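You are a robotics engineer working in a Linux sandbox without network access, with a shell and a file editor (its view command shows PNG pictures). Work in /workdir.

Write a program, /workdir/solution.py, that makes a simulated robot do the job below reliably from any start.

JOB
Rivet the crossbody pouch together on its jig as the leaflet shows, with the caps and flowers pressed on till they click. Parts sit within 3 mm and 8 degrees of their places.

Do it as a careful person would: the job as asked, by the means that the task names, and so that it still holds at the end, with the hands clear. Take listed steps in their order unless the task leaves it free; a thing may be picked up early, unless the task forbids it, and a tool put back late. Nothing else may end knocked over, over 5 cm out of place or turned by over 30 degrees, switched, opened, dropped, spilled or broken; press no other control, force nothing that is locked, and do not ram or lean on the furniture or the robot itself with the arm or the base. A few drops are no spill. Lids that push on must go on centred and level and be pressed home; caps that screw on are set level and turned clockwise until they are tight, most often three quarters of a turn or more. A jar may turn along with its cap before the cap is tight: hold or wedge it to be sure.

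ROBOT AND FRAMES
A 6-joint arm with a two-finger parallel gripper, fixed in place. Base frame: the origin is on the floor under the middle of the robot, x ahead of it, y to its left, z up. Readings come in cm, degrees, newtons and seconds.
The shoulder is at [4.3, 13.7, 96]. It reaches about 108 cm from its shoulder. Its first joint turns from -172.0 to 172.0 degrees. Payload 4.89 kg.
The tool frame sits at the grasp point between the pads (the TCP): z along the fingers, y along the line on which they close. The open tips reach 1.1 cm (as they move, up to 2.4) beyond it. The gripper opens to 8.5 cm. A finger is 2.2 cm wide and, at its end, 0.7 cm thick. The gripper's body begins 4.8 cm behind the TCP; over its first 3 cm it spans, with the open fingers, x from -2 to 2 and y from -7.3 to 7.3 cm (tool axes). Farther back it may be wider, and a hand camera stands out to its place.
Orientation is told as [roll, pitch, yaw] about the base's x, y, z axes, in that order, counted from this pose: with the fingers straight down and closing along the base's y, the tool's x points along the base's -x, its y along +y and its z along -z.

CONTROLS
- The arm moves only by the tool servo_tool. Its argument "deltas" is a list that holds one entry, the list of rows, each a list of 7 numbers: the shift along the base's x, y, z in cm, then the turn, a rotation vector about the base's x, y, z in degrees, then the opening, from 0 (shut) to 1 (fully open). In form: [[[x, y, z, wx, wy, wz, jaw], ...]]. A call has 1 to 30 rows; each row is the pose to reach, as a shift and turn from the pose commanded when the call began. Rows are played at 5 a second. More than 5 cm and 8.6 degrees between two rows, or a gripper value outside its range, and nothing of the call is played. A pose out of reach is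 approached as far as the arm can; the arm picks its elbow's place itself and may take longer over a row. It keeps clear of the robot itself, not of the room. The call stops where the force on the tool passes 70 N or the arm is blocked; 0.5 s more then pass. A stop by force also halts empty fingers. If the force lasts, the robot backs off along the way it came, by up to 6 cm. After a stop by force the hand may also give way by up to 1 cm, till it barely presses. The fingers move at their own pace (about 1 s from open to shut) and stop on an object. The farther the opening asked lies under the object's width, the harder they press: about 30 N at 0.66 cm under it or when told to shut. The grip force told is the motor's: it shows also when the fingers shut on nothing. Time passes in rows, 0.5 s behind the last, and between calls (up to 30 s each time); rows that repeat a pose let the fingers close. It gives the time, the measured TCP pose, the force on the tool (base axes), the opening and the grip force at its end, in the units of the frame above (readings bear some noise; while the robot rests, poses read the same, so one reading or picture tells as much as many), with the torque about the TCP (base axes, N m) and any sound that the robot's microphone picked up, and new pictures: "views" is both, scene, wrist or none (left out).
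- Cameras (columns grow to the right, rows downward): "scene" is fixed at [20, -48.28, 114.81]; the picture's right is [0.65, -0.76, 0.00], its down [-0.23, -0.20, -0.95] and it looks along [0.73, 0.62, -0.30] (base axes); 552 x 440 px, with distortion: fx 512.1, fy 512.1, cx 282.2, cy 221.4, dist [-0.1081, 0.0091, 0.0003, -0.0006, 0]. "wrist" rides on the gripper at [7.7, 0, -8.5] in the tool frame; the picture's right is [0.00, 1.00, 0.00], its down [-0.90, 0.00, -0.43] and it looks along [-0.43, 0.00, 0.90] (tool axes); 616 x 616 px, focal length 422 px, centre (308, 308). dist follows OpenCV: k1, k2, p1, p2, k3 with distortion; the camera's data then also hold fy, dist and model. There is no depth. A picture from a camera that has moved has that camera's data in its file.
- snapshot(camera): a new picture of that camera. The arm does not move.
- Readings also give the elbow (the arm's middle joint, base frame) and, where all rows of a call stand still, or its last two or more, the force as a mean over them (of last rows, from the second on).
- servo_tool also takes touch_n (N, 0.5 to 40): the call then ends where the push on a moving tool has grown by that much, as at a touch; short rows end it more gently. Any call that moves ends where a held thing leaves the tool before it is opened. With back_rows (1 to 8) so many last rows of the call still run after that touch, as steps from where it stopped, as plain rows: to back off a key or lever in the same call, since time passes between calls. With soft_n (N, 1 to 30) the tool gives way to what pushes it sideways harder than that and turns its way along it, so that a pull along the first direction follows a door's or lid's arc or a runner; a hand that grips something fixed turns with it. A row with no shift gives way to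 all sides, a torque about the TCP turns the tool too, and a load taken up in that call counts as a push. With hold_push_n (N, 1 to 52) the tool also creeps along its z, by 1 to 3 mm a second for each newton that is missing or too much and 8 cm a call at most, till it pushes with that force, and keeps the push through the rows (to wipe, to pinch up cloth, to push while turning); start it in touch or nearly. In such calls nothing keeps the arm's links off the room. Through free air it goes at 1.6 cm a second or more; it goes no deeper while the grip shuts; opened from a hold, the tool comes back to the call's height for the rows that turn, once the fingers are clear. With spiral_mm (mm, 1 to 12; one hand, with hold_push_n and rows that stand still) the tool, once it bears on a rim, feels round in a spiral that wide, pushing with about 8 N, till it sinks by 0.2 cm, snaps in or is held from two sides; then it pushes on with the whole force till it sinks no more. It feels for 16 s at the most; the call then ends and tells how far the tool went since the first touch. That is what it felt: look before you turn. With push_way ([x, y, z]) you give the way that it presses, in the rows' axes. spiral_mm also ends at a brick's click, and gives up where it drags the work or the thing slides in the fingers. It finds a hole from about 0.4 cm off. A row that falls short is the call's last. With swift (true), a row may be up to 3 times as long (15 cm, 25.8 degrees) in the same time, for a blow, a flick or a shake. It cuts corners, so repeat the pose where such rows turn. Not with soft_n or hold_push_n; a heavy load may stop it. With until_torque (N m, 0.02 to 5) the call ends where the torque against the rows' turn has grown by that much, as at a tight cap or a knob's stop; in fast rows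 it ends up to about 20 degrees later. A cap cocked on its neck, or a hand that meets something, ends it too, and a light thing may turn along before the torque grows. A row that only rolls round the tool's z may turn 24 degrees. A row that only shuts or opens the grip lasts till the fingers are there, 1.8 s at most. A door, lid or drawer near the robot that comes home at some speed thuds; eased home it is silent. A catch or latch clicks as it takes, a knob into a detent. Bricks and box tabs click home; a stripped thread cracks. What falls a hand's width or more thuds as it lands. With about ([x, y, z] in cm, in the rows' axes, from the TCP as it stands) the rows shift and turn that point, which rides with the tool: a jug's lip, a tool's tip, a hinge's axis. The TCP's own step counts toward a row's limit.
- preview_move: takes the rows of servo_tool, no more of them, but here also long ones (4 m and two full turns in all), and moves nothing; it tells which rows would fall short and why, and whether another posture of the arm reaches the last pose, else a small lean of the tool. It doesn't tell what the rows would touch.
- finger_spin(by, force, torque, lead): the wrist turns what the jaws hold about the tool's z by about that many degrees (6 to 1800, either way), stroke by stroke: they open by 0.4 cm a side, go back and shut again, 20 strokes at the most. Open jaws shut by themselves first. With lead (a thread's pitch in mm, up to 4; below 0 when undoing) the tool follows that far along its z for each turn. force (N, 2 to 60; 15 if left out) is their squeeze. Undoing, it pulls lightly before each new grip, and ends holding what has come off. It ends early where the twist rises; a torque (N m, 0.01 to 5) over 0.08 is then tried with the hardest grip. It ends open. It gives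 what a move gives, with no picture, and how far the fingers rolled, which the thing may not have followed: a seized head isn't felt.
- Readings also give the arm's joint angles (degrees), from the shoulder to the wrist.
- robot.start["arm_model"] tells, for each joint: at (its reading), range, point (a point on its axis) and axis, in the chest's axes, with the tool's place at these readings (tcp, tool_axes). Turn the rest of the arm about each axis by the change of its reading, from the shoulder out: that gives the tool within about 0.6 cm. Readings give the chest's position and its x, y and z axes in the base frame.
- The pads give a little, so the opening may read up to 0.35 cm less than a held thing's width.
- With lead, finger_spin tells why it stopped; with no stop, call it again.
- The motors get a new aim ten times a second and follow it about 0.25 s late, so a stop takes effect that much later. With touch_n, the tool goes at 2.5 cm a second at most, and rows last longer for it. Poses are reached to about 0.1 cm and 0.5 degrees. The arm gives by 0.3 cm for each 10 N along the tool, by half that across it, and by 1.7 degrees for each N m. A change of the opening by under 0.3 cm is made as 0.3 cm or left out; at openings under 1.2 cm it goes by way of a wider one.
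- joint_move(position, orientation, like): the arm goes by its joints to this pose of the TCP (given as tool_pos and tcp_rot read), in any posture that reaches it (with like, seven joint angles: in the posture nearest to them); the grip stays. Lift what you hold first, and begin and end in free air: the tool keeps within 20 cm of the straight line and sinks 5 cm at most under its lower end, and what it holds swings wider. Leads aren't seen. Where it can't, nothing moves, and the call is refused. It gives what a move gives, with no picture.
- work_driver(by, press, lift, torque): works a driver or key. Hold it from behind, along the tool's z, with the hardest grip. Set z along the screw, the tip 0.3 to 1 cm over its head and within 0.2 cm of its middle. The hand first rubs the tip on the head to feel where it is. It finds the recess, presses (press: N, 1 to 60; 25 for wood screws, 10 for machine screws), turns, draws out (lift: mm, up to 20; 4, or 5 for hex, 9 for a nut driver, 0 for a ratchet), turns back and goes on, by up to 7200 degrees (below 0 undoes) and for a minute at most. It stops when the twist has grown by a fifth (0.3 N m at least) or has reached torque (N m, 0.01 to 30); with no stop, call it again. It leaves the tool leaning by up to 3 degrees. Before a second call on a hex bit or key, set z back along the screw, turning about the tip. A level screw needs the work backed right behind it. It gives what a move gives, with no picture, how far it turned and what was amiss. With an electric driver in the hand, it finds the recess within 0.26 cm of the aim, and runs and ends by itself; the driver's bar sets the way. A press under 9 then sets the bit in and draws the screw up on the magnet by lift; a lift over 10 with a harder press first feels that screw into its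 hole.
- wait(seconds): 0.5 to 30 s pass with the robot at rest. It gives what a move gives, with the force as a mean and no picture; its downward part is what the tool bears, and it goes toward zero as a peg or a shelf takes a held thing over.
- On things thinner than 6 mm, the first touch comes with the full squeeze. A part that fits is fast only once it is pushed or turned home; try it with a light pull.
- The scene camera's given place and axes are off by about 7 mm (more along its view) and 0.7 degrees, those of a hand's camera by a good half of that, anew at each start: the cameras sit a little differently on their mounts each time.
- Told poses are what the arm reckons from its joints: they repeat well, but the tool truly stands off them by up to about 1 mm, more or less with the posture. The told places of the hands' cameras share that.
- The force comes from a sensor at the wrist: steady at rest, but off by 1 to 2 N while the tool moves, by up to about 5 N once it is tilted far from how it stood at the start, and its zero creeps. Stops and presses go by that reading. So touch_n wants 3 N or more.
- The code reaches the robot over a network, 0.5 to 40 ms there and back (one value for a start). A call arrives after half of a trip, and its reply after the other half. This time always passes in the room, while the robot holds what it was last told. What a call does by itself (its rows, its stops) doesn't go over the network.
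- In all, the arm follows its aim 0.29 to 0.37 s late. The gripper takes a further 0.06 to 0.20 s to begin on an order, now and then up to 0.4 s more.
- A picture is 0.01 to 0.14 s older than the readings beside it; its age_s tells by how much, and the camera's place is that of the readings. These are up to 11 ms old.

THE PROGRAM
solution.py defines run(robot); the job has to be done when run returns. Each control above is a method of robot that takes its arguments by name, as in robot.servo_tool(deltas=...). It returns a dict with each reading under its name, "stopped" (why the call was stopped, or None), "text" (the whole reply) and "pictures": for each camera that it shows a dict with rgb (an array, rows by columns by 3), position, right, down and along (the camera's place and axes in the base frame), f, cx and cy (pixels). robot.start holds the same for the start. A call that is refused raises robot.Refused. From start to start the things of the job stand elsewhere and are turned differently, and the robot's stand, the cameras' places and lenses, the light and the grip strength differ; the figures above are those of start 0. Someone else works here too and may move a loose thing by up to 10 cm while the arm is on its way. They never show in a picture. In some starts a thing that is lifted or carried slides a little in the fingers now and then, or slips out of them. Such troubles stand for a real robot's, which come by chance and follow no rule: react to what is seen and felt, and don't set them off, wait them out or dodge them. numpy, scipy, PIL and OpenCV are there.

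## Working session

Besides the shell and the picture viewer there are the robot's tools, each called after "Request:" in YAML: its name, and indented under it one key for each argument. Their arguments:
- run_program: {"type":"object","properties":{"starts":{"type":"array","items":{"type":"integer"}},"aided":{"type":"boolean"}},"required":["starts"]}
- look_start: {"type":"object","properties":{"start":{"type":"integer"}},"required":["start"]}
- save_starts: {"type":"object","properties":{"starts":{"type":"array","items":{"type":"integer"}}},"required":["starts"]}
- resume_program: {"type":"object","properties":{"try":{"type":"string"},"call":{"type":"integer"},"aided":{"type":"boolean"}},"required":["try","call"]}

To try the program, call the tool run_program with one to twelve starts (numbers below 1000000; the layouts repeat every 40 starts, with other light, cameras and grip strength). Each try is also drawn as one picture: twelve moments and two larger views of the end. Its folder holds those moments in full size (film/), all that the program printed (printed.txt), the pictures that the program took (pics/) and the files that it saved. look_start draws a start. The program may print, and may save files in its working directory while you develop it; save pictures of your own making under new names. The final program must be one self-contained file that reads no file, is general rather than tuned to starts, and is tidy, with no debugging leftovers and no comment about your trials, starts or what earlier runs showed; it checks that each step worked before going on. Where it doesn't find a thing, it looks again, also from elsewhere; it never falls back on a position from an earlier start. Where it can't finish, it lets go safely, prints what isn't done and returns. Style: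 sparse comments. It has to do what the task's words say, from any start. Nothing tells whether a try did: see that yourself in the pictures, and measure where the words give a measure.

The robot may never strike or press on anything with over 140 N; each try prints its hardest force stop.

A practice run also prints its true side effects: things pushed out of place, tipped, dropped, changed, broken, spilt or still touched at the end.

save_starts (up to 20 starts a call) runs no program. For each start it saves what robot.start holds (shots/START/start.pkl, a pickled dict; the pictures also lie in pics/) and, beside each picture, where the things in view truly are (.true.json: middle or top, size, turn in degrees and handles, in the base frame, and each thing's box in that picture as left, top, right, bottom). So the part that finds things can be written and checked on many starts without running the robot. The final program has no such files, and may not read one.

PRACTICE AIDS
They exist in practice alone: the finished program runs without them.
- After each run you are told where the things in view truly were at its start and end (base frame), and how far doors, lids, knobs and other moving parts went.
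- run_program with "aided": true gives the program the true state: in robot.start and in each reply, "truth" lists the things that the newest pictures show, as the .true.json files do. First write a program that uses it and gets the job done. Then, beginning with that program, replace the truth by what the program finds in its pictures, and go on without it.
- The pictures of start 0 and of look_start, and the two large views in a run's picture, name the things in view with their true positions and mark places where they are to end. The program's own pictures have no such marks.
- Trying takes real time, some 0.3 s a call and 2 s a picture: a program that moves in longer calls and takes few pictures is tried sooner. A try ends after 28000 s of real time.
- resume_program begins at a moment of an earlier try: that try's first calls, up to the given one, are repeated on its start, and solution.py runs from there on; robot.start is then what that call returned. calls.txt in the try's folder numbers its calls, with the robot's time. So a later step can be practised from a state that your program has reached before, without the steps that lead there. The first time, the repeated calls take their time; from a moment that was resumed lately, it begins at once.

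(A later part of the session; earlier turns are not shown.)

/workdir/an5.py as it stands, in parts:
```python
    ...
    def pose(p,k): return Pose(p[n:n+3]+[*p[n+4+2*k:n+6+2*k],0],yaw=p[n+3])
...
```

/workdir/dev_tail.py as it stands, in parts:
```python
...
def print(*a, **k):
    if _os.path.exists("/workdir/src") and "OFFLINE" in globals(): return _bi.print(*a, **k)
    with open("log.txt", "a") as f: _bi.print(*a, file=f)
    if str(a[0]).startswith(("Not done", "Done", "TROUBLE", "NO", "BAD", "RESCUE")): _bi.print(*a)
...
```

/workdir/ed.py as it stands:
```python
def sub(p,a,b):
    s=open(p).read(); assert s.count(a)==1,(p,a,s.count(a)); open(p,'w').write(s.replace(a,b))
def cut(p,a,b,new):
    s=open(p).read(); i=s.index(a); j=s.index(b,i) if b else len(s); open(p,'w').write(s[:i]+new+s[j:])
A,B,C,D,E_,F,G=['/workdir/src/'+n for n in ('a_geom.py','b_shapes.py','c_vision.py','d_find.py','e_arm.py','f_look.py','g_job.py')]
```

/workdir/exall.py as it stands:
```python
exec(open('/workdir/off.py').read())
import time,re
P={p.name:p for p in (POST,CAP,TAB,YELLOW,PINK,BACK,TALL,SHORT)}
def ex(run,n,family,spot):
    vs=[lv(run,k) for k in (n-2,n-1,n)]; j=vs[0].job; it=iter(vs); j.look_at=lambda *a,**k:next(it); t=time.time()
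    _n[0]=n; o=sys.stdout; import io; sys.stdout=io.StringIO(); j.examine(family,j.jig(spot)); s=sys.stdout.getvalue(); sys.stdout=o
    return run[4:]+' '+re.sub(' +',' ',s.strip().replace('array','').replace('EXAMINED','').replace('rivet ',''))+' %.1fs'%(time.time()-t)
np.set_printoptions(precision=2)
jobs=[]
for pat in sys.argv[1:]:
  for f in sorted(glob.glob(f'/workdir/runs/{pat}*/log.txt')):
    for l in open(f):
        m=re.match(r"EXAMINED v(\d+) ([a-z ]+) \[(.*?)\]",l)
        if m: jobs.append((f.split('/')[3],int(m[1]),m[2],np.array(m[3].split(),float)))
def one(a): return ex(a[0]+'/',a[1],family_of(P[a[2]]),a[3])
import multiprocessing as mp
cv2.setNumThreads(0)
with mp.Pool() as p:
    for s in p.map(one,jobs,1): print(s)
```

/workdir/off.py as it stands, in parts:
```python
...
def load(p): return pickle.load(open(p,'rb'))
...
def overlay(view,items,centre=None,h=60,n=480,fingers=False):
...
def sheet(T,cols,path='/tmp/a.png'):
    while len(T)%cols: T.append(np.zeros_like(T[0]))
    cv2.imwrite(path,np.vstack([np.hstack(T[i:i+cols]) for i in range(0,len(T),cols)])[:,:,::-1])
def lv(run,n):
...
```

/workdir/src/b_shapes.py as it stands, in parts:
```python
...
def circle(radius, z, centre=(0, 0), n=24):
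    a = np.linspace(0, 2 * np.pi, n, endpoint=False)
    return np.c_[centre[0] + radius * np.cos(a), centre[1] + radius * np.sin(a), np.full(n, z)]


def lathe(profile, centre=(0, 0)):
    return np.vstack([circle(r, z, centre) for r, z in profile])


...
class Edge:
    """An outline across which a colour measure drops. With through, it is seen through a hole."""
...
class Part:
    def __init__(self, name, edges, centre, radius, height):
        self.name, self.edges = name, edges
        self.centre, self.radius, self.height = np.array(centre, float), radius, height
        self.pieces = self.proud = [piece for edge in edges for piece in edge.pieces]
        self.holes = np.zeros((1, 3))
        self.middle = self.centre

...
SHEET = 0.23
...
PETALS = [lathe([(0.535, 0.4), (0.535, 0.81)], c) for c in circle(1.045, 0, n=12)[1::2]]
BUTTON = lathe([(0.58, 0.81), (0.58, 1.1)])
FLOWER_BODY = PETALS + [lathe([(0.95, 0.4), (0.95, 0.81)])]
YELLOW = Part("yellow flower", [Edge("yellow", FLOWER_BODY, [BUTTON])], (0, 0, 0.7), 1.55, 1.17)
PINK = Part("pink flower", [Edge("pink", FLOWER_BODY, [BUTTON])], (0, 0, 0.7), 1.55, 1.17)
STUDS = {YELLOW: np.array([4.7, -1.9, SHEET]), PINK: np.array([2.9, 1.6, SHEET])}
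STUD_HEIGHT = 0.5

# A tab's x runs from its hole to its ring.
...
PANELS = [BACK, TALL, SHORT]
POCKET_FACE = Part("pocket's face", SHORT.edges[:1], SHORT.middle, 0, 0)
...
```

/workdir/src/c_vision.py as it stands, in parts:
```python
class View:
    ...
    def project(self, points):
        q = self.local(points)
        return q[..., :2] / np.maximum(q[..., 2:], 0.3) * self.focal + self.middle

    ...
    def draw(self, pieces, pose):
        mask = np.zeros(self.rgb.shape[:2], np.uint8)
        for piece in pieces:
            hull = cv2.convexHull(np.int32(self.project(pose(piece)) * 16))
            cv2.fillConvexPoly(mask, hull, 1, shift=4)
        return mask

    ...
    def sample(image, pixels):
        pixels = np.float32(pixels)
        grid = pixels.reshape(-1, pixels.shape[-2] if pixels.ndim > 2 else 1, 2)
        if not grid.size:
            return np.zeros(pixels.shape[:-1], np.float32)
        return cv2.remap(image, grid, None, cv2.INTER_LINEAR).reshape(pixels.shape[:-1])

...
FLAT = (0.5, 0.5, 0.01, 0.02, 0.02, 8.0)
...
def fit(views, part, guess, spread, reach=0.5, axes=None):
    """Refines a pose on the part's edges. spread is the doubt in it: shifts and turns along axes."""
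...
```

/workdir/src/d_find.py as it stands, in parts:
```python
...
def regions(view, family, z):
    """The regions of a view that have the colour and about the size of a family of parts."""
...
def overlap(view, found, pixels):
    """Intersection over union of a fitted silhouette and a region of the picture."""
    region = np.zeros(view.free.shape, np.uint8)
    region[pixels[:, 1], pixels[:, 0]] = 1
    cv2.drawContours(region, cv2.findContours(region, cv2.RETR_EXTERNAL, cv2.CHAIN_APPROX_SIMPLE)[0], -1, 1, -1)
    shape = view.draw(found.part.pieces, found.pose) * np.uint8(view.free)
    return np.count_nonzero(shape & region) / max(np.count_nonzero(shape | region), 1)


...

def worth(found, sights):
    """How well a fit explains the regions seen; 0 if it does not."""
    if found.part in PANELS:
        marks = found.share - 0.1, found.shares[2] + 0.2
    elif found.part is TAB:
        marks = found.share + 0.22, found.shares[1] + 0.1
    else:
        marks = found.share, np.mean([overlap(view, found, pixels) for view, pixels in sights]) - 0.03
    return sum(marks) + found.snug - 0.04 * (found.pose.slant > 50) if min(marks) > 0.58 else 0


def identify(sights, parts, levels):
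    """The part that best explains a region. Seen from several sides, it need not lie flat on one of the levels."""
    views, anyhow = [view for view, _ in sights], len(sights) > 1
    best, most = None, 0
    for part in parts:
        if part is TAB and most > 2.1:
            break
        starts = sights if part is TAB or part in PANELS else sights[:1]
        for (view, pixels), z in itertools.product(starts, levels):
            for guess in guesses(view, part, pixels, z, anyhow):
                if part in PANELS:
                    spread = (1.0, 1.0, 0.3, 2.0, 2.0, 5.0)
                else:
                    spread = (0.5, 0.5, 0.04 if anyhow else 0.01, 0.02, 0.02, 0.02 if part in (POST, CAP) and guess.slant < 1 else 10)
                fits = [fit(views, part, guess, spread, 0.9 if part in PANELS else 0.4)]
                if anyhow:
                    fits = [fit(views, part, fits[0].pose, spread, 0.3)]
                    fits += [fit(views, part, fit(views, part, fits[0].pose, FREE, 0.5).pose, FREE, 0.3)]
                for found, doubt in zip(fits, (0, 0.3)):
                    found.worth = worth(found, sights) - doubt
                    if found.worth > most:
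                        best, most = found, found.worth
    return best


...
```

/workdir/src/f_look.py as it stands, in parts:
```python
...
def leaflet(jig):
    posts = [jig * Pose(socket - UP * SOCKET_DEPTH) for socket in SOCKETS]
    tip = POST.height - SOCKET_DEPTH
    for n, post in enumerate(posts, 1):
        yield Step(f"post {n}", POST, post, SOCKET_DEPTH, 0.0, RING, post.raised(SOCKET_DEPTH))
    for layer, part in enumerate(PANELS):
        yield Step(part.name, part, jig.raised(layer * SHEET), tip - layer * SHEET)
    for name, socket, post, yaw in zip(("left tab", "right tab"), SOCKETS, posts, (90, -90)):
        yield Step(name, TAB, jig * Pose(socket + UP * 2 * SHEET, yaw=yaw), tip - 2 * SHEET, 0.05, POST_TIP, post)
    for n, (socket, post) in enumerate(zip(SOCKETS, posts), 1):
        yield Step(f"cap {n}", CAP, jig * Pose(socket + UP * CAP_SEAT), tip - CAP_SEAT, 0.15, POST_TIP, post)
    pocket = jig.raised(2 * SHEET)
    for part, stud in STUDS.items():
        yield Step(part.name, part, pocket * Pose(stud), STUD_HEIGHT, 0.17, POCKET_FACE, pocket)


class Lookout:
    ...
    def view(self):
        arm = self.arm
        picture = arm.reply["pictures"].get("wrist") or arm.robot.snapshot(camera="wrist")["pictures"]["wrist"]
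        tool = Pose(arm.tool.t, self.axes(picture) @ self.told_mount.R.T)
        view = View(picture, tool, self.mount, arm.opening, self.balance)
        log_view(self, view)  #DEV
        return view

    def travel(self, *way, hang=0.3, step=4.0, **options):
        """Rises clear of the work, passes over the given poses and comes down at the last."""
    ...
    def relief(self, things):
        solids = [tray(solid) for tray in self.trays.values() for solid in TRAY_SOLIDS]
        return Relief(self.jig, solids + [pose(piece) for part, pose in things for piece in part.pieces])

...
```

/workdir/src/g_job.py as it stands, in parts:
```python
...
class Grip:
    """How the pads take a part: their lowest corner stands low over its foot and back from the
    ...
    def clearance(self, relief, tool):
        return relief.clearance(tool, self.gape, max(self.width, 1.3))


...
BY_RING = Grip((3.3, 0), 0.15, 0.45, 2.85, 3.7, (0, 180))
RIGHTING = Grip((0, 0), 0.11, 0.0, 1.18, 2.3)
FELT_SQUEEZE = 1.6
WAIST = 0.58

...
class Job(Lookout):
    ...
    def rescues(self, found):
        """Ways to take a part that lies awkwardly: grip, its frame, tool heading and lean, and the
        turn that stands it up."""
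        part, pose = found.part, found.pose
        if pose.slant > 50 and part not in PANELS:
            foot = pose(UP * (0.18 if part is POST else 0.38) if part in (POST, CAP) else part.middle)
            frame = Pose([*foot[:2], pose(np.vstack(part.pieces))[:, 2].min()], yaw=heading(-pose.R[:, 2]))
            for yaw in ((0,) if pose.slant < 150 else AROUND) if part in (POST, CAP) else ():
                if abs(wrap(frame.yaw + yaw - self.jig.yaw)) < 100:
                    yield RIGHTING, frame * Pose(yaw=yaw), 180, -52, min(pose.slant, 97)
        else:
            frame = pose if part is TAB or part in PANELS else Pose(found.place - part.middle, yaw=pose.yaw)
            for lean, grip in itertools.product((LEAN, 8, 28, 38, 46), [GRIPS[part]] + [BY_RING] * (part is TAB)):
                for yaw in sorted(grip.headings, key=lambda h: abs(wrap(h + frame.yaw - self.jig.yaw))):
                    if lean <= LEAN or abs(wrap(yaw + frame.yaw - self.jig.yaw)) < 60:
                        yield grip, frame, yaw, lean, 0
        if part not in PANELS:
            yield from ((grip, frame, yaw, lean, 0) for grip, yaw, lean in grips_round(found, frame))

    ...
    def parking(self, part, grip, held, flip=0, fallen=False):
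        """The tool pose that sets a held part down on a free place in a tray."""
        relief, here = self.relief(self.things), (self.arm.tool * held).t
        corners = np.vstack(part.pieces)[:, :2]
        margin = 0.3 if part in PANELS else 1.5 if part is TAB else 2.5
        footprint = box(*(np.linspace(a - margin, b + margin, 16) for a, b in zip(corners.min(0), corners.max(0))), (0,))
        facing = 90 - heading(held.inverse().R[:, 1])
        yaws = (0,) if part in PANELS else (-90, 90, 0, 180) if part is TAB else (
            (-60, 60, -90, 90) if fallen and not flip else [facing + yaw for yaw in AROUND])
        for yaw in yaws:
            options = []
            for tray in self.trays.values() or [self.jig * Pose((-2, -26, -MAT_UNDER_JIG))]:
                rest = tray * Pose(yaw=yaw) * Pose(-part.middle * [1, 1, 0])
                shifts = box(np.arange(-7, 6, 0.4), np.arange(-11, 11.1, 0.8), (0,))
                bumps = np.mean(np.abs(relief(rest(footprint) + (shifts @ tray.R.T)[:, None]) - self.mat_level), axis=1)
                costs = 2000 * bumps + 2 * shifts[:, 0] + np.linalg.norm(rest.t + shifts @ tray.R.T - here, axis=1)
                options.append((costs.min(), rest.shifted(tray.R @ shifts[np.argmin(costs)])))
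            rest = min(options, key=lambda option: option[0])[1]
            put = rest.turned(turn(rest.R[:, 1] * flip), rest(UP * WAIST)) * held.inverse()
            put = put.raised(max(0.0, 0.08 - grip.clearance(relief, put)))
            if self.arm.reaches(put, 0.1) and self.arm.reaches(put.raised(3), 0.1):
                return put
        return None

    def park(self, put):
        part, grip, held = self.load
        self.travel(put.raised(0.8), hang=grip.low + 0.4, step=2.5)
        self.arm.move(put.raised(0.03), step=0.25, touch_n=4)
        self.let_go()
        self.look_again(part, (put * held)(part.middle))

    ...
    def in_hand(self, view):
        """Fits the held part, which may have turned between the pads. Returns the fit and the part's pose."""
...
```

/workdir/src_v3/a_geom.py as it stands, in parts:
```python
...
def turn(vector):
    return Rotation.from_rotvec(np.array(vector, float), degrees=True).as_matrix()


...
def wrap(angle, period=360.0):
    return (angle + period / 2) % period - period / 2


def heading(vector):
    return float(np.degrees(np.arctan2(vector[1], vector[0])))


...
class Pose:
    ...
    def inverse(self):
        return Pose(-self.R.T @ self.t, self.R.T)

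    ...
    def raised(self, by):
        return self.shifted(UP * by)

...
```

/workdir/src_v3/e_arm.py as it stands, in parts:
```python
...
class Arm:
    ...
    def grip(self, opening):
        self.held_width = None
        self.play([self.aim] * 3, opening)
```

```bash
cd /workdir && for f in runs/026_*/log.txt; do awk -v f=$f '/^hand/{h=$3" "$4} /laid/{l=$0; getline; a=$0; sub(/.* d /,"",a); if (h !~ /post/) print substr(f,6,11), h, l, "|", a}' $f; done | cut -c1-200 | sort -k2,3 -s
```

```text
026_start50 back panel   laid [ 0.05 -0.02  0.  ] [-0.19  0.14 -0.18] [ 0.8 -0.4 -0.3] | [ 0.02 -0.01 -0.08] [ 0.19  0.19 -0.16] [0.97 0.61 0.96] [159 137 107]
026_start53 back panel   laid [ 0.04 -0.05 -0.01] [ 0.2  -0.19  0.06] [-0.5 -0.6 -0.1] | [ 0.02 -0.05 -0.09] [ 0.22 -0.02  0.05] [0.96 0.91 0.96] [149 140 113]
026_start54 back panel   laid [ 0.01 -0.01 -0.01] [ 0.17 -0.02 -0.21] [-0.5  0.3  0.6] | [-0.01  0.   -0.03] [ 0.54  0.26 -0.11] [0.91 0.89 0.99] [169 173 100]
026_start56 back panel   laid [ 0.03 -0.04  0.  ] [-0.21 -0.15  0.08] [ 0.1  0.6 -0.4] | [ 0.06 -0.04 -0.06] [-0.24  0.03  0.07] [0.98 0.9  0.98] [168 165 105]
026_start60 back panel   laid [-0.   -0.04  0.35] [ 0.3  -0.1   0.25] [2.3 1.4 8.2] | [-0.01 -0.1   0.  ] [-0.63 -0.19  0.37] [0.69 0.75 0.84] [135  53 112]
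026_start61 back panel   laid [-0.01 -0.03  0.03] [0.08 0.   0.06] [ 0.4  0.7 -0.2] | [ 0.01  0.02 -0.04] [-0.07  0.    0.11] [0.96 0.91 0.87] [168 145 103]
026_start63 back panel   laid [0.   0.01 0.03] [-0.19  0.03 -0.14] [-0.8  0.6  1.7] | [-0.01 -0.01  0.01] [-0.24  0.06 -0.18] [0.91 0.88 0.66] [134  85 111]
026_start64 back panel   laid [0.01 0.   0.02] [-0.11 -0.08  0.19] [-0.1 -0.4  0.3] | [ 0.04  0.01 -0.02] [-0.16  0.07  0.27] [0.93 0.93 0.83] [153 117 105]
026_start50 short pocket   laid [ 0.05 -0.07  0.04] [-0.02 -0.04 -0.06] [ 0.3 -0.3 -0.2] | [ 0.05 -0.03 -0.03] [ 0.23  0.21 -0.07] [1.   0.93 0.97] [458 315 106]
026_start53 short pocket   laid [-0.06 -0.01  0.01] [ 0.16 -0.09  0.1 ] [-1.1 -0.1  0. ] | [-0.03 -0.02 -0.02] [0.12 0.04 0.15] [1.   0.95 0.96] [459 311 114]
026_start54 short pocket   laid [-0.01 -0.02  0.02] [-0.03 -0.07 -0.25] [-0.5  0.   0.9] | [-0.01 -0.02 -0.04] [ 0.07  0.16 -0.16] [1.   0.88 0.96] [457 330  99]
026_start56 short pocket   laid [ 0.01 -0.01  0.02] [ 0.23 -0.02  0.17] [0.2 1.3 0.3] | [ 0.03  0.01 -0.03] [0.07 0.11 0.11] [1.   0.9  0.97] [457 343 105]
026_start60 short pocket   laid [ 0.04 -0.01  0.02] [ 0.1  -0.03 -0.02] [0.8 1.4 1.7] | [ 0.04 -0.01 -0.04] [ 0.09  0.06 -0.03] [1.   0.9  0.95] [456 341 107]
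026_start61 short pocket   laid [0.   0.02 0.02] [ 0.07 -0.01 -0.22] [-0.4  0.8  1. ] | [-0.01  0.02 -0.04] [ 0.11  0.16 -0.12] [1.   0.62 0.97] [458 500 102]
026_start63 short pocket   laid [ 0.03 -0.02  0.03] [-0.27  0.09 -0.17] [-0.6 -0.6  0.8] | [ 0.08 -0.   -0.03] [ 0.3   0.14 -0.1 ] [1.   0.94 0.94] [458 331 108]
026_start64 short pocket   laid [0.03 0.   0.02] [ 0.11 -0.15 -0.16] [-0.2  0.2  0.6] | [ 0.01  0.01 -0.02] [ 0.1   0.07 -0.19] [1.   0.9  0.97] [458 342 105]
026_start50 strap tab   laid [-0.05  0.01  0.05] [-0.01 -0.34  0.27] [ 0.4 -0.3  0.2] | [-0.05  0.09  0.03] [ 0.28 -0.    0.42] [0.57 0.98 0.  ] [184 128  30]
026_start50 strap tab   laid [0.03 0.01 0.09] [-0.11 -0.26 -0.01] [0.1 0.  1.4] | [ 0.04 -0.05  0.05] [-0.05 -0.07 -0.75] [0.46 0.97 0.  ] [184 126  30]
026_start53 strap tab   laid [0.06 0.01 0.1 ] [-0.04 -0.2  -0.07] [-1.2 -0.8 -0.2] | [ 0.06 -0.02  0.08] [ 0.08 -0.08  0.42] [0.49 0.98 0.03] [197 136  32]
026_start53 strap tab   laid [ 0.02 -0.02  0.08] [0.15 0.03 0.18] [-1.1 -1.1  0.4] | [-0.   -0.11  0.06] [ 0.11  0.06 -0.47] [0.49 0.96 0.03] [196 134  32]
026_start54 strap tab   laid [-0.03 -0.01  0.09] [-0.02 -0.06 -0.05] [-0.1 -0.2  0.9] | [-0.02 -0.04  0.07] [ 0.39 -0.21  0.73] [0.46 0.88 0.07] [174 119  29]
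026_start54 strap tab   laid [-0.02  0.01  0.12] [-0.    0.28 -0.04] [-1.1  0.4  2. ] | [-0.05 -0.13  0.06] [ 0.04 -0.03 -0.52] [0.5  0.95 0.03] [175 115  30]
026_start56 strap tab   laid [-0.01  0.02  0.1 ] [ 0.22 -0.07 -0.09] [-0.1  0.7  1. ] | [-0.   -0.01  0.04] [-0.03 -0.7  -0.22] [0.42 0.93 0.07] [183 123  30]
026_start56 strap tab   laid [0.04 0.02 0.09] [-0.08 -0.09  0.13] [0.4 1.1 0.6] | [ 0.01 -0.07  0.04] [ 0.03  0.   -0.51] [0.45 0.99 0.07] [184 125  30]
026_start60 strap tab   laid [-0.02  0.04  0.11] [ 0.11 -0.22 -0.12] [0.5 0.8 2.5] | [ 0.04 -0.02  0.07] [ 0.24 -0.35  1.19] [0.43 0.98 0.03] [186 128  30]
026_start60 strap tab   laid [-0.01  0.04  0.09] [ 0.04 -0.    0.14] [0.9 1.1 2.2] | [-0.02 -0.09  0.05] [-0.33  0.02  0.08] [0.55 0.98 0.  ] [186 126  29]
026_start61 strap tab   laid [ 0.   -0.02  0.06] [-0.06 -0.22  0.04] [-0.4  0.5  0.9] | [0.06 0.01 0.01] [-0.64  0.03 -0.93] [0.55 0.84 0.03] [176 116  29]
026_start61 strap tab   laid [-0.01  0.04  0.07] [ 0.02 -0.19 -0.07] [-0.2  0.8  0.8] | [ 0.02 -0.05  0.02] [-0.34 -0.1  -1.87] [0.46 0.99 0.  ] [175 119  28]
026_start63 strap tab   laid [-0.05  0.02  0.08] [-0.11 -0.17 -0.13] [-0.9 -0.2  2.2] | [-0.01 -0.02  0.05] [ 0.63 -0.4   0.45] [0.47 0.96 0.03] [190 130  31]
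026_start63 strap tab   laid [ 0.02 -0.04  0.09] [ 0.04 -0.04  0.18] [-0.5 -0.1  1.2] | [-0.04 -0.1   0.07] [-0.19  0.14 -1.14] [0.45 0.98 0.  ] [187 131  31]
026_start64 strap tab   laid [-0.01 -0.03  0.09] [-0.04  0.13  0.04] [ 0.3 -0.1  2.1] | [-0.01  0.09  0.08] [ 0.14 -0.24  0.2 ] [0.53 0.98 0.03] [182 122  30]
026_start64 strap tab   laid [ 0.01 -0.    0.08] [-0.   -0.25 -0.09] [ 0.1 -0.5  2.7] | [-0.01 -0.1   0.04] [-0.28 -0.31 -1.6 ] [0.55 0.94 0.11] [181 124  28]
026_start50 tall pocket   laid [-0.01  0.05  0.02] [-0.05  0.13  0.11] [ 0.1 -0.1 -0.1] | [-0.03  0.06  0.04] [-0.6  -0.05 -0.03] [0.92 0.71 1.  ] [252 249 106]
026_start53 tall pocket   laid [-0.04 -0.01  0.02] [0.15 0.06 0.02] [-1.1 -0.6  0. ] | [-0.06 -0.   -0.01] [ 0.14 -0.06  0.05] [1.   0.96 0.91] [240 238 113]
026_start54 tall pocket   laid [0.04 0.01 0.03] [0.1  0.03 0.02] [-0.5 -0.1  0.7] | [ 0.07  0.01 -0.  ] [0.11 0.06 0.03] [1.   0.84 0.92] [260 256 100]
026_start56 tall pocket   laid [-0.05 -0.01  0.03] [-0.04 -0.08  0.07] [ 0.1  1.1 -0.4] | [-0.03  0.02  0.04] [-0.64 -0.04 -0.03] [1.   0.82 1.  ] [257 254 105]
026_start60 tall pocket   laid [-0.01  0.    0.02] [-0.22 -0.02 -0.14] [0.8 0.8 2.5] | [-0.03 -0.01  0.03] [-0.54 -0.2  -0.14] [1.   0.64 1.  ] [252 261 108]
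026_start61 tall pocket   laid [ 0.05 -0.    0.02] [-0.06 -0.   -0.02] [0.  0.3 0.6] | [ 0.01 -0.03  0.02] [ 0.77 -0.08  0.2 ] [0.96 0.7  1.  ] [261 257 102]
026_start63 tall pocket   laid [0.01 0.04 0.01] [ 0.22 -0.11  0.28] [-0.7 -0.3  0.5] | [0.04 0.02 0.02] [ 0.08  0.08 -0.06] [1.   0.9  0.99] [249 257 109]
026_start64 tall pocket   laid [-0.   -0.03  0.03] [-0.02  0.06  0.01] [ 0.  -0.1  1.5] | [ 0.01 -0.04  0.02] [ 0.27 -0.07  0.14] [1.   0.86 0.98] [253 254 105]
```

```bash
cd /workdir && cp -r src src_v4
cat > t1.py <<'EOF'
from off import *
# hole test on all flower sightings
def darkness(v,pose):
    hole=v.sample(v["light"],v.project(pose(np.vstack([circle(0.08,1.1,n=8),circle(0.18,1.1,n=12)]))))
    ring=v.sample(v["light"],v.project(pose(circle(0.5,1.14))))
    return round(float(np.median(hole)/np.median(ring)),2)
for r,ns in (('026_start50',(56,57,60,61,65,66,67,68,69,77,78,79,80,81,82,84,85,86,87,88)),('026_start53',(56,57,59,60,62,63)),('026_start61',(67,68,70,71,73,74)),('026_start63',(56,57,59,60,61,63,64))):
  for n in ns:
    try: v=lv(r,n)
    except Exception: continue
    j=v.job; relief=j.relief([(p,q) for p,q in j.seated if p in PANELS])
    for fam in ([PINK],[YELLOW]):
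        for px in regions(v,fam,j.mat_level):
            for z in (j.mat_level,j.mat_level-.5,j.jig.t[2]+.8,j.jig.t[2]+1.1):
                f=identify([(v,px)],fam,[z])
                if f and f.worth>2.1: print(r,n,f.part.name,j.jig.inverse()(f.pose.t),round(f.worth,2),darkness(v,f.pose)); break
EOF
python t1.py
```

```text
026_start50 56 pink flower [ 10.781 -16.764  -0.88 ] 2.49 1.1
026_start50 57 pink flower [ 10.798 -16.834  -0.88 ] 2.8 1.07
026_start50 57 yellow flower [ 10.57  -22.819  -0.88 ] 2.75 0.91
026_start50 60 pink flower [ 10.9   -16.751  -0.88 ] 2.73 1.07
026_start50 61 pink flower [ 10.816 -16.804  -0.88 ] 2.83 1.03
026_start50 65 pink flower [-4.815  2.181 -0.882] 2.67 0.5
026_start50 65 yellow flower [ 6.369 -2.313 -0.879] 2.24 0.87
026_start50 66 pink flower [-5.137  2.186 -0.885] 2.37 0.51
026_start50 66 yellow flower [ 4.792 -1.961  0.798] 2.45 0.71
026_start50 67 pink flower [-4.928  1.813 -0.885] 2.26 0.46
026_start50 67 yellow flower [ 4.816 -2.01   0.798] 2.54 0.81
026_start50 68 pink flower [-4.719  2.234 -1.381] 2.3 0.58
026_start50 68 yellow flower [ 4.866 -1.998  0.8  ] 2.37 0.69
026_start50 69 pink flower [-4.744  2.195 -1.381] 2.36 0.46
026_start50 77 pink flower [ -3.719 -17.398  -0.88 ] 2.34 0.53
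026_start50 77 yellow flower [ 7.018 -0.312 -0.88 ] 2.14 0.84
026_start50 79 pink flower [ -3.704 -17.457  -0.88 ] 2.43 0.43
026_start50 81 pink flower [ -3.702 -17.353  -0.88 ] 2.27 0.52
026_start50 82 pink flower [ -3.297 -17.519  -1.377] 2.19 0.4
026_start50 84 pink flower [3.46  1.551 0.802] 2.19 0.46
026_start50 84 yellow flower [ 4.83  -1.976  0.798] 2.53 0.73
026_start50 85 pink flower [3.468 1.532 0.8  ] 2.26 0.53
026_start50 85 yellow flower [ 4.831 -1.974  0.799] 2.64 0.86
026_start50 86 pink flower [3.444 1.522 0.802] 2.25 0.55
026_start50 86 yellow flower [ 4.789 -1.974  0.798] 2.73 0.84
026_start50 87 pink flower [3.348 1.721 0.801] 2.21 0.52
026_start50 87 yellow flower [ 4.814 -2.003  0.798] 2.67 0.92
026_start50 88 pink flower [3.294 1.297 0.802] 2.25 0.57
026_start50 88 yellow flower [ 4.776 -1.986  0.799] 2.55 0.84
026_start53 56 pink flower [ 10.23  -16.933  -0.88 ] 2.45 1.09
026_start53 57 pink flower [ 10.208 -16.899  -0.88 ] 2.77 1.07
026_start53 57 yellow flower [ 10.347 -22.894  -0.88 ] 2.72 0.93
026_start53 59 yellow flower [ 4.926 -1.953  0.799] 2.69 0.87
026_start53 60 pink flower [ 10.201 -16.892  -0.88 ] 2.81 1.05
026_start53 62 pink flower [3.12  1.528 0.801] 2.71 1.04
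026_start53 62 yellow flower [ 4.815 -1.974  0.798] 2.59 0.72
026_start53 63 pink flower [3.043 1.54  0.799] 2.61 1.02
026_start53 63 yellow flower [ 4.854 -1.972  0.798] 2.47 0.88
026_start61 67 pink flower [ 11.637 -17.454  -0.88 ] 2.37 1.08
026_start61 68 pink flower [ 11.734 -17.372  -0.88 ] 2.72 1.09
026_start61 68 yellow flower [ 11.586 -23.37   -0.88 ] 2.64 0.88
026_start61 70 yellow flower [ 4.957 -1.907  0.798] 2.65 0.9
026_start61 71 pink flower [ 11.679 -17.371  -0.88 ] 2.76 1.05
026_start61 73 pink flower [3.116 1.596 0.799] 2.31 1.02
026_start61 73 yellow flower [ 4.813 -1.906  0.798] 2.53 0.75
026_start61 74 pink flower [3.02  1.634 0.798] 2.56 1.03
026_start61 74 yellow flower [ 4.827 -1.878  0.798] 2.54 0.87
026_start63 56 pink flower [  9.628 -16.441  -0.88 ] 2.51 1.09
026_start63 57 pink flower [  9.777 -16.408  -0.88 ] 2.81 1.08
026_start63 57 yellow flower [ 10.111 -22.395  -0.879] 2.7 0.95
026_start63 59 yellow flower [ 4.983 -1.974  0.8  ] 2.7 0.89
026_start63 60 pink flower [  9.81 -16.49  -0.88] 2.58 1.07
026_start63 61 pink flower [  9.745 -16.439  -0.88 ] 2.78 1.06
026_start63 63 pink flower [3.141 1.502 0.8  ] 2.72 1.04
026_start63 63 yellow flower [ 4.832 -1.997  0.798] 2.6 0.73
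026_start63 64 pink flower [3.054 1.543 0.799] 2.65 1.02
026_start63 64 yellow flower [ 4.865 -1.97   0.798] 2.52 0.85
```

```bash
cd /workdir && cat > e1.py <<'EOF'
from ed import *
sub(B,'''FLOWER_BODY = PETALS + [lathe([(0.95, 0.4), (0.95, 0.81)])]
YELLOW = Part("yellow flower", [Edge("yellow", FLOWER_BODY, [BUTTON])], (0, 0, 0.7), 1.55, 1.17)
PINK = Part("pink flower", [Edge("pink", FLOWER_BODY, [BUTTON])], (0, 0, 0.7), 1.55, 1.17)
''','''HUB = lathe([(0.72, 0.0), (0.72, 0.4)])
FLOWER_BODY = PETALS + [lathe([(0.95, 0.4), (0.95, 0.81)])]
YELLOW = Part("yellow flower", [Edge("yellow", FLOWER_BODY, [BUTTON, HUB])], (0, 0, 0.7), 1.55, 1.17)
PINK = Part("pink flower", [Edge("pink", FLOWER_BODY, [BUTTON, HUB])], (0, 0, 0.7), 1.55, 1.17)
OVERTURNED = Pose((0, 0, 1.17), turn([180, 0, 0]))
''')
sub(B,"STUD_HEIGHT = 0.5\n","STUD_HEIGHT = 0.44\nFACING = 0.06\n")
sub(F,"pocket = jig.raised(2 * SHEET)","pocket = jig.raised(2 * SHEET + FACING)")
sub(F,"STUD_HEIGHT, 0.17, POCKET_FACE","STUD_HEIGHT, 0.1, POCKET_FACE")
sub(D,'''def worth(found, sights):''','''def hollow(view, pose):
    """Whether a flower shows the dark hole in its hub where its button should be."""
    hole, rim = (np.median(view.sample(view.rgb[..., 0], view.project(pose(circle(radius, 1.1))))) for radius in (0.15, 0.5))
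    return hole < 0.6 * rim


def worth(found, sights):''')
sub(D,'''                if anyhow:
                    fits = [fit(views, part, fits[0].pose, spread, 0.3)]
''','''                if part in STUDS and hollow(view, fits[0].pose):
                    fits = [fit(views, part, fits[0].pose * OVERTURNED, spread, 0.3)]
                if anyhow:
                    fits = [fit(views, part, fits[0].pose, spread, 0.3)]
''')
sub(G,'''RIGHTING = Grip((0, 0), 0.11, 0.0, 1.18, 2.3)
''','''RIGHTING = Grip((0, 0), 0.11, 0.0, 1.18, 2.3)
TURNING_OVER = Grip((0, 0), 0.11, -0.3, 2.15, 3.8)
''')
sub(G,'''                    yield RIGHTING, frame * Pose(yaw=yaw), 180, -52, min(pose.slant, 97)
''','''                    yield RIGHTING, frame * Pose(yaw=yaw), 180, -52, min(pose.slant, 97)
            for yaw in (0, 60, -60) if part in STUDS and pose.slant > 150 else ():
                yield TURNING_OVER, Pose(frame.t, yaw=self.jig.yaw + wrap(pose.yaw - self.jig.yaw, 60) + yaw), 180, -60, 108
''')
sub(G,'''frame = Pose([*foot[:2], pose(np.vstack(part.pieces))[:, 2].min()], yaw=heading(-pose.R[:, 2]))''',
'''frame = Pose([*foot[:2], pose(part.solid)[:, 2].min()], yaw=heading(-pose.R[:, 2]))''')
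sub(B,'''        self.holes = np.zeros((1, 3))
''','''        self.solid = np.vstack([piece for edge in edges for piece in edge.pieces + edge.cover])
        self.holes = np.zeros((1, 3))
''')
sub(G,'''            put = put.raised(max(0.0, 0.08 - grip.clearance(relief, put)))
''','''            put = put.raised(part.radius - WAIST if flip else 0)
            put = put.raised(max(0.0, 0.08 - grip.clearance(relief, put)))
''')
sub(G,"self.travel(put.raised(0.8), hang=grip.low + 0.4, step=2.5)","self.travel(put.raised(0.8), hang=grip.low + (1.4 if part in STUDS else 0.4), step=2.5)")
EOF
python e1.py; grep -n "np.vstack(.*pieces)" src/*.py | cut -c1-170
sed -i 's/hole=v.sample(v\["light"\].*/hole=v.sample(v.rgb[...,0],v.project((pose if pose.slant<90 else pose*OVERTURNED)(circle(0.15,1.1))))/; s/ring=v.sample(v\["light"\].*/ring=v.sample(v.rgb[...,0],v.project((pose if pose.slant<90 else pose*OVERTURNED)(circle(0.5,1.1))))/; s/round(f.worth,2),/round(f.worth,2),round(f.pose.slant),/' t1.py; python t1.py | awk '{print $1,$2,$3,$(NF-2),$(NF-1),$NF}' | column -c 200
```

```text
src/f_look.py:150:            if f.examined or view.sample(view.free, view.project(f.pose(np.vstack(f.part.pieces)))).min() < 0.99:
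src/g_job.py:36:    points = frame.inverse()(found.pose(np.vstack(found.part.pieces)))
src/g_job.py:163:        corners = np.vstack(part.pieces)[:, :2]
src/g_job.py:329:        under = found.place + 0.7 * (found.pose(np.vstack(part.pieces)) - found.place)bash: column: command not found
```

```bash
cd /workdir && sed -i 's/np.vstack(f.part.pieces)/f.part.solid/; s/np.vstack(found.part.pieces)/found.part.solid/; s/np.vstack(part.pieces)/part.solid/' src/f_look.py src/g_job.py && python t1.py | awk '{print $1,$2,$3,$(NF-2),$(NF-1),$NF}' | paste - - - 
```

```text
026_start50 56 pink 2.51 0 1.03	026_start50 57 pink 2.8 0 1.06	026_start50 57 yellow 2.77 0 1.03
026_start50 60 pink 2.76 0 1.04	026_start50 61 pink 2.84 0 1.05	026_start50 65 pink 2.62 180 0.42
026_start50 65 yellow 2.23 0 1.05	026_start50 66 pink 2.39 180 0.36	026_start50 66 yellow 2.42 0 1.0
026_start50 67 pink 2.33 180 0.29	026_start50 67 yellow 2.53 0 1.0	026_start50 68 pink 2.33 180 0.45
026_start50 68 yellow 2.34 0 0.96	026_start50 69 pink 2.39 180 0.27	026_start50 77 pink 2.33 180 0.38
026_start50 77 yellow 2.19 0 1.04	026_start50 79 pink 2.43 180 0.26	026_start50 81 pink 2.25 180 0.37
026_start50 82 pink 2.35 180 0.23	026_start50 84 pink 2.19 180 0.26	026_start50 84 yellow 2.55 0 1.14
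026_start50 85 pink 2.24 180 0.38	026_start50 85 yellow 2.65 0 1.01	026_start50 86 pink 2.23 180 0.45
026_start50 86 yellow 2.73 0 1.02	026_start50 87 pink 2.2 180 0.4	026_start50 87 yellow 2.67 0 1.05
026_start50 88 pink 2.26 180 0.46	026_start50 88 yellow 2.66 0 1.02	026_start53 56 pink 2.45 0 1.03
026_start53 57 pink 2.79 0 1.04	026_start53 57 yellow 2.73 0 1.02	026_start53 59 yellow 2.7 0 1.03
026_start53 60 pink 2.82 0 1.06	026_start53 62 pink 2.73 0 1.04	026_start53 62 yellow 2.6 0 1.17
026_start53 63 pink 2.61 0 1.0	026_start53 63 yellow 2.47 0 1.04	026_start61 67 pink 2.37 0 1.01
026_start61 68 pink 2.74 0 1.08	026_start61 68 yellow 2.67 0 1.03	026_start61 70 yellow 2.66 0 1.0
026_start61 71 pink 2.78 0 1.06	026_start61 73 pink 2.34 0 1.02	026_start61 73 yellow 2.53 0 1.24
026_start61 74 pink 2.56 0 1.04	026_start61 74 yellow 2.54 0 1.06	026_start63 56 pink 2.52 0 1.04
026_start63 57 pink 2.8 0 1.06	026_start63 57 yellow 2.73 0 1.05	026_start63 59 yellow 2.71 0 1.01
026_start63 60 pink 2.6 0 1.04	026_start63 61 pink 2.8 0 1.07	026_start63 63 pink 2.72 0 1.04
026_start63 63 yellow 2.6 0 1.18	026_start63 64 pink 2.65 0 1.01	026_start63 64 yellow 2.52 0 1.04
```

```bash
cd /workdir && sed -i 's/return hole < 0.6 \* rim/return hole < 0.7 * rim/' src/d_find.py && python exall.py 026_start50 2>&1 | cut -c1-220; cat > t1.py <<'EOF'
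from off import *
T=[]
for ns in ((66,67,68),(78,79,80)):
    vs=[lv('026_start50',n) for n in ns]; j=vs[0].job
    g=j.jig*Pose((-4.68,2.2,-1.38) if ns[0]==66 else (-3.72,-17.4,-0.88),yaw=-4 if ns[0]==66 else -16)*OVERTURNED
    f=fit(vs,PINK,g,(0.5,0.5,0.3,1,1,10),0.4); f=fit(vs,PINK,f.pose,(0.5,0.5,0.3,3,3,10),0.3)
    print(j.jig.inverse()(f.pose.t),f.pose.slant,f.shares,f.snug)
    T+=[overlay(v,[(PINK.edges,f.pose)],f.place,60,500) for v in vs]
sheet(T,3)
EOF
python t1.py
```

```text
start50/  v68 pink flower [-4.68 2.2 -0.68] [('pink flower', ([-4.68, 2.19, -0.24]), 180, -4, 2.26)] 2.8s
start50/  v76 pink flower [3.41 1.33 1.19] [('pink flower', ([3.18, 1.45, 1.14]), 29, 55, 1.7)] 1.3s
start50/  v80 pink flower [ -3.72 -17.4 -0.18] [] 2.9s
start50/  v88 pink flower [3.56 1.53 1.39] [('pink flower', ([3.19, 1.52, 2.31]), 180, 0, 2.14)] 1.7s
start50/  v95 pink flower [3.47 1.56 1.39] [('pink flower', ([3.09, 1.52, 2.35]), 180, 0, 2.13)] 2.9s
start50/  v102 pink flower [3.51 1.46 1.39] [('pink flower', ([3.16, 1.45, 2.33]), 180, -3, 1.95)] 1.1s
start50/  v109 pink flower [3.4 1.46 1.39] [('pink flower', ([3.04, 1.46, 2.33]), 180, -3, 2.22)] 1.1s
start50/  v116 pink flower [3.4 1.51 1.39] [('pink flower', ([3.04, 1.5 , 2.34]), 180, 3, 1.99)] 1.1s
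start50/  v123 pink flower [3.38 1.53 1.39] [('pink flower', ([3.04, 1.53, 2.32]), 180, -1, 2.03)] 2.7s
[-4.599  2.191 -0.069] 172.22202895209568 [0.691] 0.5069763004388441
[ -3.68  -17.414   0.266] 179.57108790783894 [0.97] 0.8039981951135575
```

View /tmp/a.png

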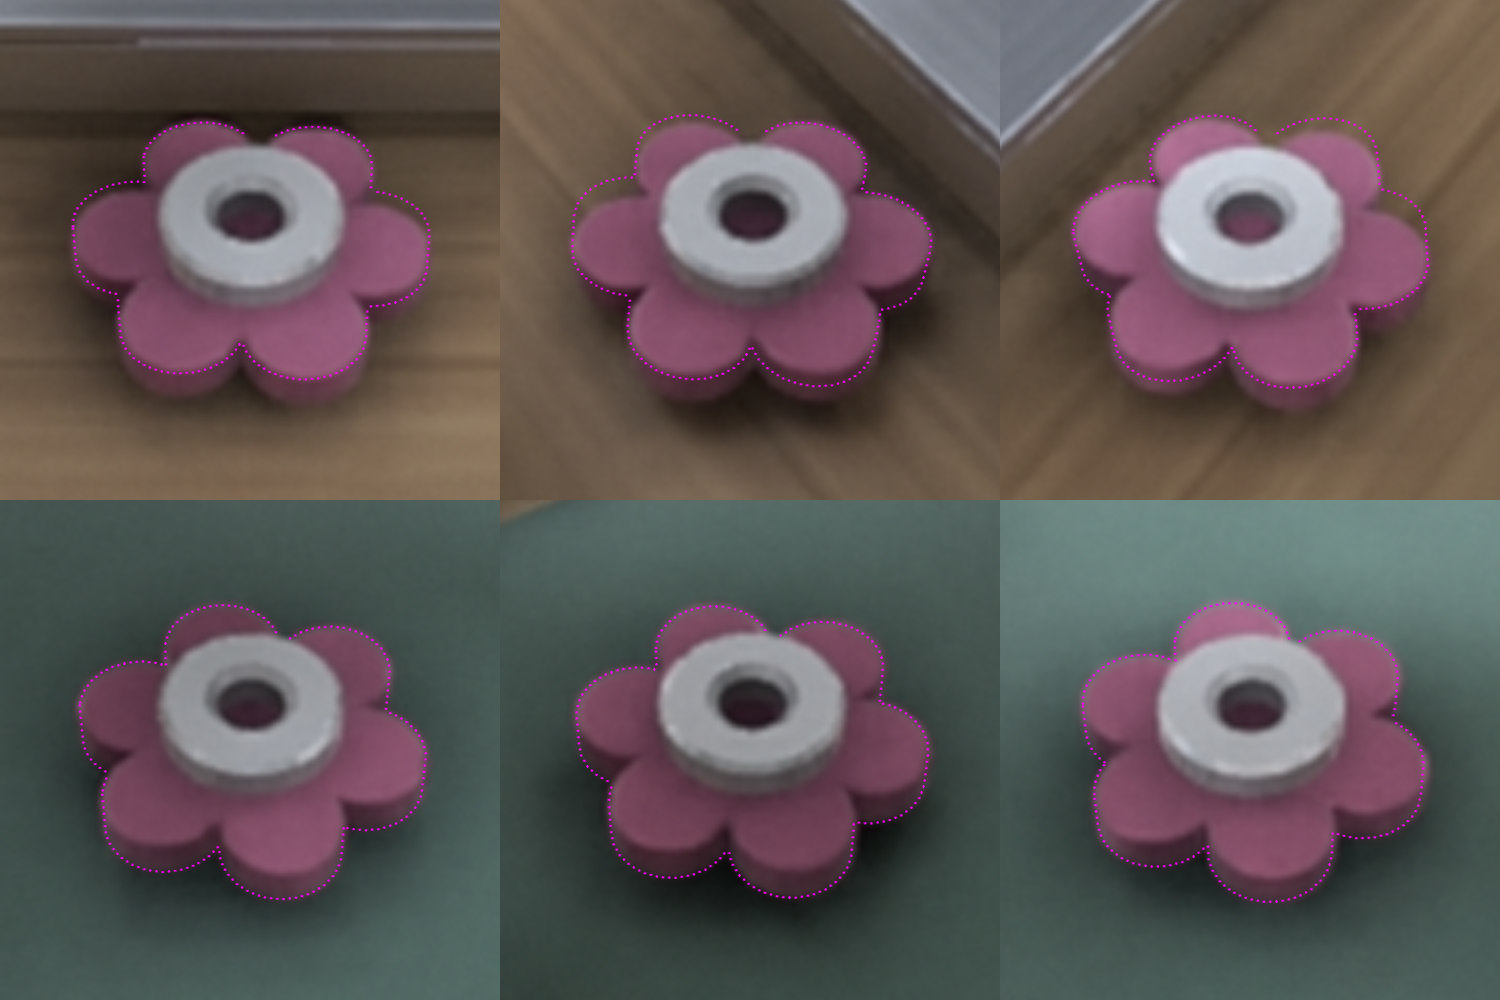

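```bash
cd /workdir && cat > e1.py <<'EOF'
from ed import *
sub(D,'''    shape = view.draw(found.part.pieces, found.pose) * np.uint8(view.free)
    return np.count_nonzero(shape & region) / max(np.count_nonzero(shape | region), 1)''',
'''    shape = view.draw(found.part.pieces, found.pose) * np.uint8(view.free)
    region |= shape & view.draw(found.part.edges[0].cover, found.pose)
    return np.count_nonzero(shape & region) / max(np.count_nonzero(shape | region), 1)''')
EOF
python e1.py; cat > t1.py <<'EOF'
from off import *
import re
MEAS={"pink":None,"m1":lambda r,g,b:(r+b-2*g)/150,"m2":lambda r,g,b:2*(r+b-2*g)/(r+g+b+60),"m3":lambda r,g,b:2*(r+0.5*b-1.5*g)/(r+g+b+100)}
def prep(v):
    for k,f in MEAS.items():
        if f: v.measures[k]=np.float32(f(*cv2.split(v.rgb)))
    return v
for ns in ((66,67,68),(78,79,80),(74,75,76)):
    vs=[prep(lv('026_start50',n)) for n in ns]; j=vs[0].job
    g=j.jig*Pose((-4.68,2.2,-1.38) if ns[0]==66 else (-3.72,-17.4,-0.88),yaw=-4 if ns[0]==66 else -16)*OVERTURNED
    if ns[0]==74: continue
    for m in MEAS:
        PINK.edges[0].measure=m
        f=fit(vs,PINK,g,(0.5,0.5,0.3,1,1,10),0.4); f=fit(vs,PINK,f.pose,(0.5,0.5,0.3,3,3,10),0.3)
        print(m,j.jig.inverse()(f.pose.t),round(f.pose.slant,1),f.shares,round(f.snug,2))
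for run in sorted(glob.glob('runs/02[46]_*')):
    r=run[5:]
    for l in open(run+'/log.txt'):
        m=re.match(r'(hand|after|close) v(\d+) pink flower \[([^\]]*)\]',l)
        if m and not (r=='026_start50' and int(m[2])>62):
            v=prep(lv(r,int(m[2]))); t=np.array(m[3].split(),float); j=v.job; out=[]
            for me in MEAS:
                PINK.edges[0].measure=me
                if m[1]=='hand':
                    if j.load[1].width>3: continue
                    j.load=(PINK,)+tuple(j.load[1:]); f,p=j.in_hand(v)
                else: f=fit(v,PINK,Pose(t,yaw=j.jig.yaw),FLAT,0.3)
                out.append(f"{me} {f.share:.2f} {f.snug:.2f} {f.pose.t[0]-t[0]:+.2f}")
            print(r,m[1],' | '.join(out))
EOF
python t1.py > /tmp/o.txt; head -8 /tmp/o.txt; tail -n +9 /tmp/o.txt | sort -k2,2 -s | awk 'NR%2==0'
```

```text
pink [-4.599  2.191 -0.069] 172.2 [0.691] 0.51
m1 [-4.68   2.186 -0.236] 179.9 [0.966] 0.79
m2 [-4.676  2.188 -0.237] 179.1 [0.918] 0.68
m3 [-4.673  2.189 -0.237] 179.2 [0.897] 0.67
pink [ -3.68  -17.414   0.266] 179.6 [0.97] 0.8
m1 [ -3.68  -17.414   0.265] 179.6 [0.966] 0.8
m2 [ -3.675 -17.419   0.258] 179.2 [0.931] 0.73
m3 [ -3.674 -17.417   0.26 ] 179.2 [0.944] 0.75
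024_start47 after pink 1.00 0.85 +0.00 | m1 1.00 0.86 +0.01 | m2 0.99 0.80 +0.00 | m3 0.99 0.80 +0.00
024_start51 after pink 1.00 0.86 +0.01 | m1 0.99 0.85 +0.01 | m2 0.99 0.80 +0.00 | m3 0.99 0.81 +0.00
024_start54 after pink 0.96 0.82 +0.00 | m1 0.97 0.82 +0.00 | m2 0.97 0.76 +0.00 | m3 0.98 0.77 +0.00
024_start54 after pink 0.98 0.83 +0.01 | m1 0.99 0.84 +0.01 | m2 0.97 0.77 +0.01 | m3 0.96 0.77 +0.01
024_start55 after pink 0.99 0.86 +0.01 | m1 0.99 0.84 +0.01 | m2 0.98 0.80 +0.00 | m3 0.98 0.81 +0.01
024_start58 after pink 0.99 0.81 +0.01 | m1 0.99 0.82 +0.01 | m2 0.99 0.82 +0.01 | m3 1.00 0.83 +0.01
026_start53 after pink 1.00 0.83 +0.01 | m1 0.99 0.83 +0.01 | m2 0.99 0.76 -0.00 | m3 0.96 0.77 -0.00
026_start56 after pink 0.99 0.82 +0.01 | m1 0.98 0.79 +0.01 | m2 0.98 0.75 +0.00 | m3 0.97 0.76 +0.00
026_start61 after pink 0.95 0.70 +0.02 | m1 0.92 0.72 +0.02 | m2 0.94 0.69 +0.01 | m3 0.94 0.69 +0.01
026_start64 after pink 0.98 0.79 +0.01 | m1 0.99 0.80 +0.01 | m2 0.97 0.75 +0.01 | m3 0.97 0.76 +0.01
024_start47 close pink 0.99 0.88 +0.00 | m1 0.99 0.89 +0.00 | m2 0.98 0.80 +0.02 | m3 0.95 0.81 +0.02
024_start51 close pink 0.99 0.90 -0.00 | m1 0.99 0.90 +0.00 | m2 0.96 0.79 +0.02 | m3 0.98 0.81 +0.02
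024_start54 close pink 1.00 0.88 +0.00 | m1 1.00 0.88 +0.00 | m2 0.97 0.76 +0.01 | m3 0.95 0.78 +0.01
024_start54 close pink 0.99 0.89 +0.00 | m1 0.99 0.87 +0.00 | m2 0.93 0.75 -0.01 | m3 0.94 0.77 -0.01
024_start55 close pink 1.00 0.89 -0.00 | m1 1.00 0.88 +0.00 | m2 0.97 0.80 +0.02 | m3 0.98 0.80 +0.01
024_start58 close pink 1.00 0.88 -0.01 | m1 1.00 0.87 -0.00 | m2 0.96 0.77 +0.01 | m3 0.96 0.78 +0.01
026_start50 close pink 1.00 0.90 +0.01 | m1 1.00 0.91 +0.01 | m2 0.97 0.82 +0.03 | m3 0.98 0.84 +0.03
026_start54 close pink 1.00 0.88 -0.00 | m1 1.00 0.88 -0.00 | m2 0.97 0.79 +0.02 | m3 0.98 0.81 +0.01
026_start60 close pink 0.99 0.90 -0.00 | m1 0.99 0.91 -0.00 | m2 0.99 0.80 +0.01 | m3 0.98 0.81 +0.01
026_start63 close pink 0.99 0.88 +0.00 | m1 0.98 0.88 +0.00 | m2 0.98 0.83 +0.02 | m3 0.97 0.83 +0.01
024_start44 hand pink 0.90 0.69 +0.00 | m1 0.96 0.74 +0.01 | m2 0.86 0.66 -0.01 | m3 0.87 0.67 -0.01
024_start48 hand pink 0.94 0.75 +0.00 | m1 0.98 0.78 +0.00 | m2 0.86 0.68 -0.01 | m3 0.88 0.70 -0.01
024_start54 hand pink 0.75 0.56 -0.00 | m1 0.85 0.64 +0.00 | m2 0.78 0.62 -0.00 | m3 0.79 0.63 -0.00
024_start54 hand pink 0.81 0.65 -0.00 | m1 0.94 0.76 +0.00 | m2 0.89 0.69 -0.01 | m3 0.90 0.70 -0.01
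024_start57 hand pink 0.80 0.61 -0.00 | m1 0.91 0.69 -0.00 | m2 0.86 0.66 -0.01 | m3 0.87 0.67 -0.01
024_start59 hand pink 0.98 0.76 -0.00 | m1 0.89 0.71 -0.01 | m2 0.86 0.68 -0.02 | m3 0.88 0.71 -0.01
026_start53 hand pink 0.92 0.74 -0.00 | m1 0.92 0.72 -0.00 | m2 0.80 0.61 -0.01 | m3 0.83 0.65 -0.01
026_start56 hand pink 0.86 0.60 +0.00 | m1 0.91 0.65 +0.00 | m2 0.76 0.55 -0.01 | m3 0.79 0.58 -0.01
026_start61 hand pink 0.76 0.56 +0.00 | m1 0.82 0.59 +0.00 | m2 0.68 0.49 -0.02 | m3 0.70 0.51 -0.01
026_start64 hand pink 0.85 0.60 +0.00 | m1 0.98 0.78 +0.01 | m2 0.86 0.67 -0.00 | m3 0.88 0.68 -0.00
```

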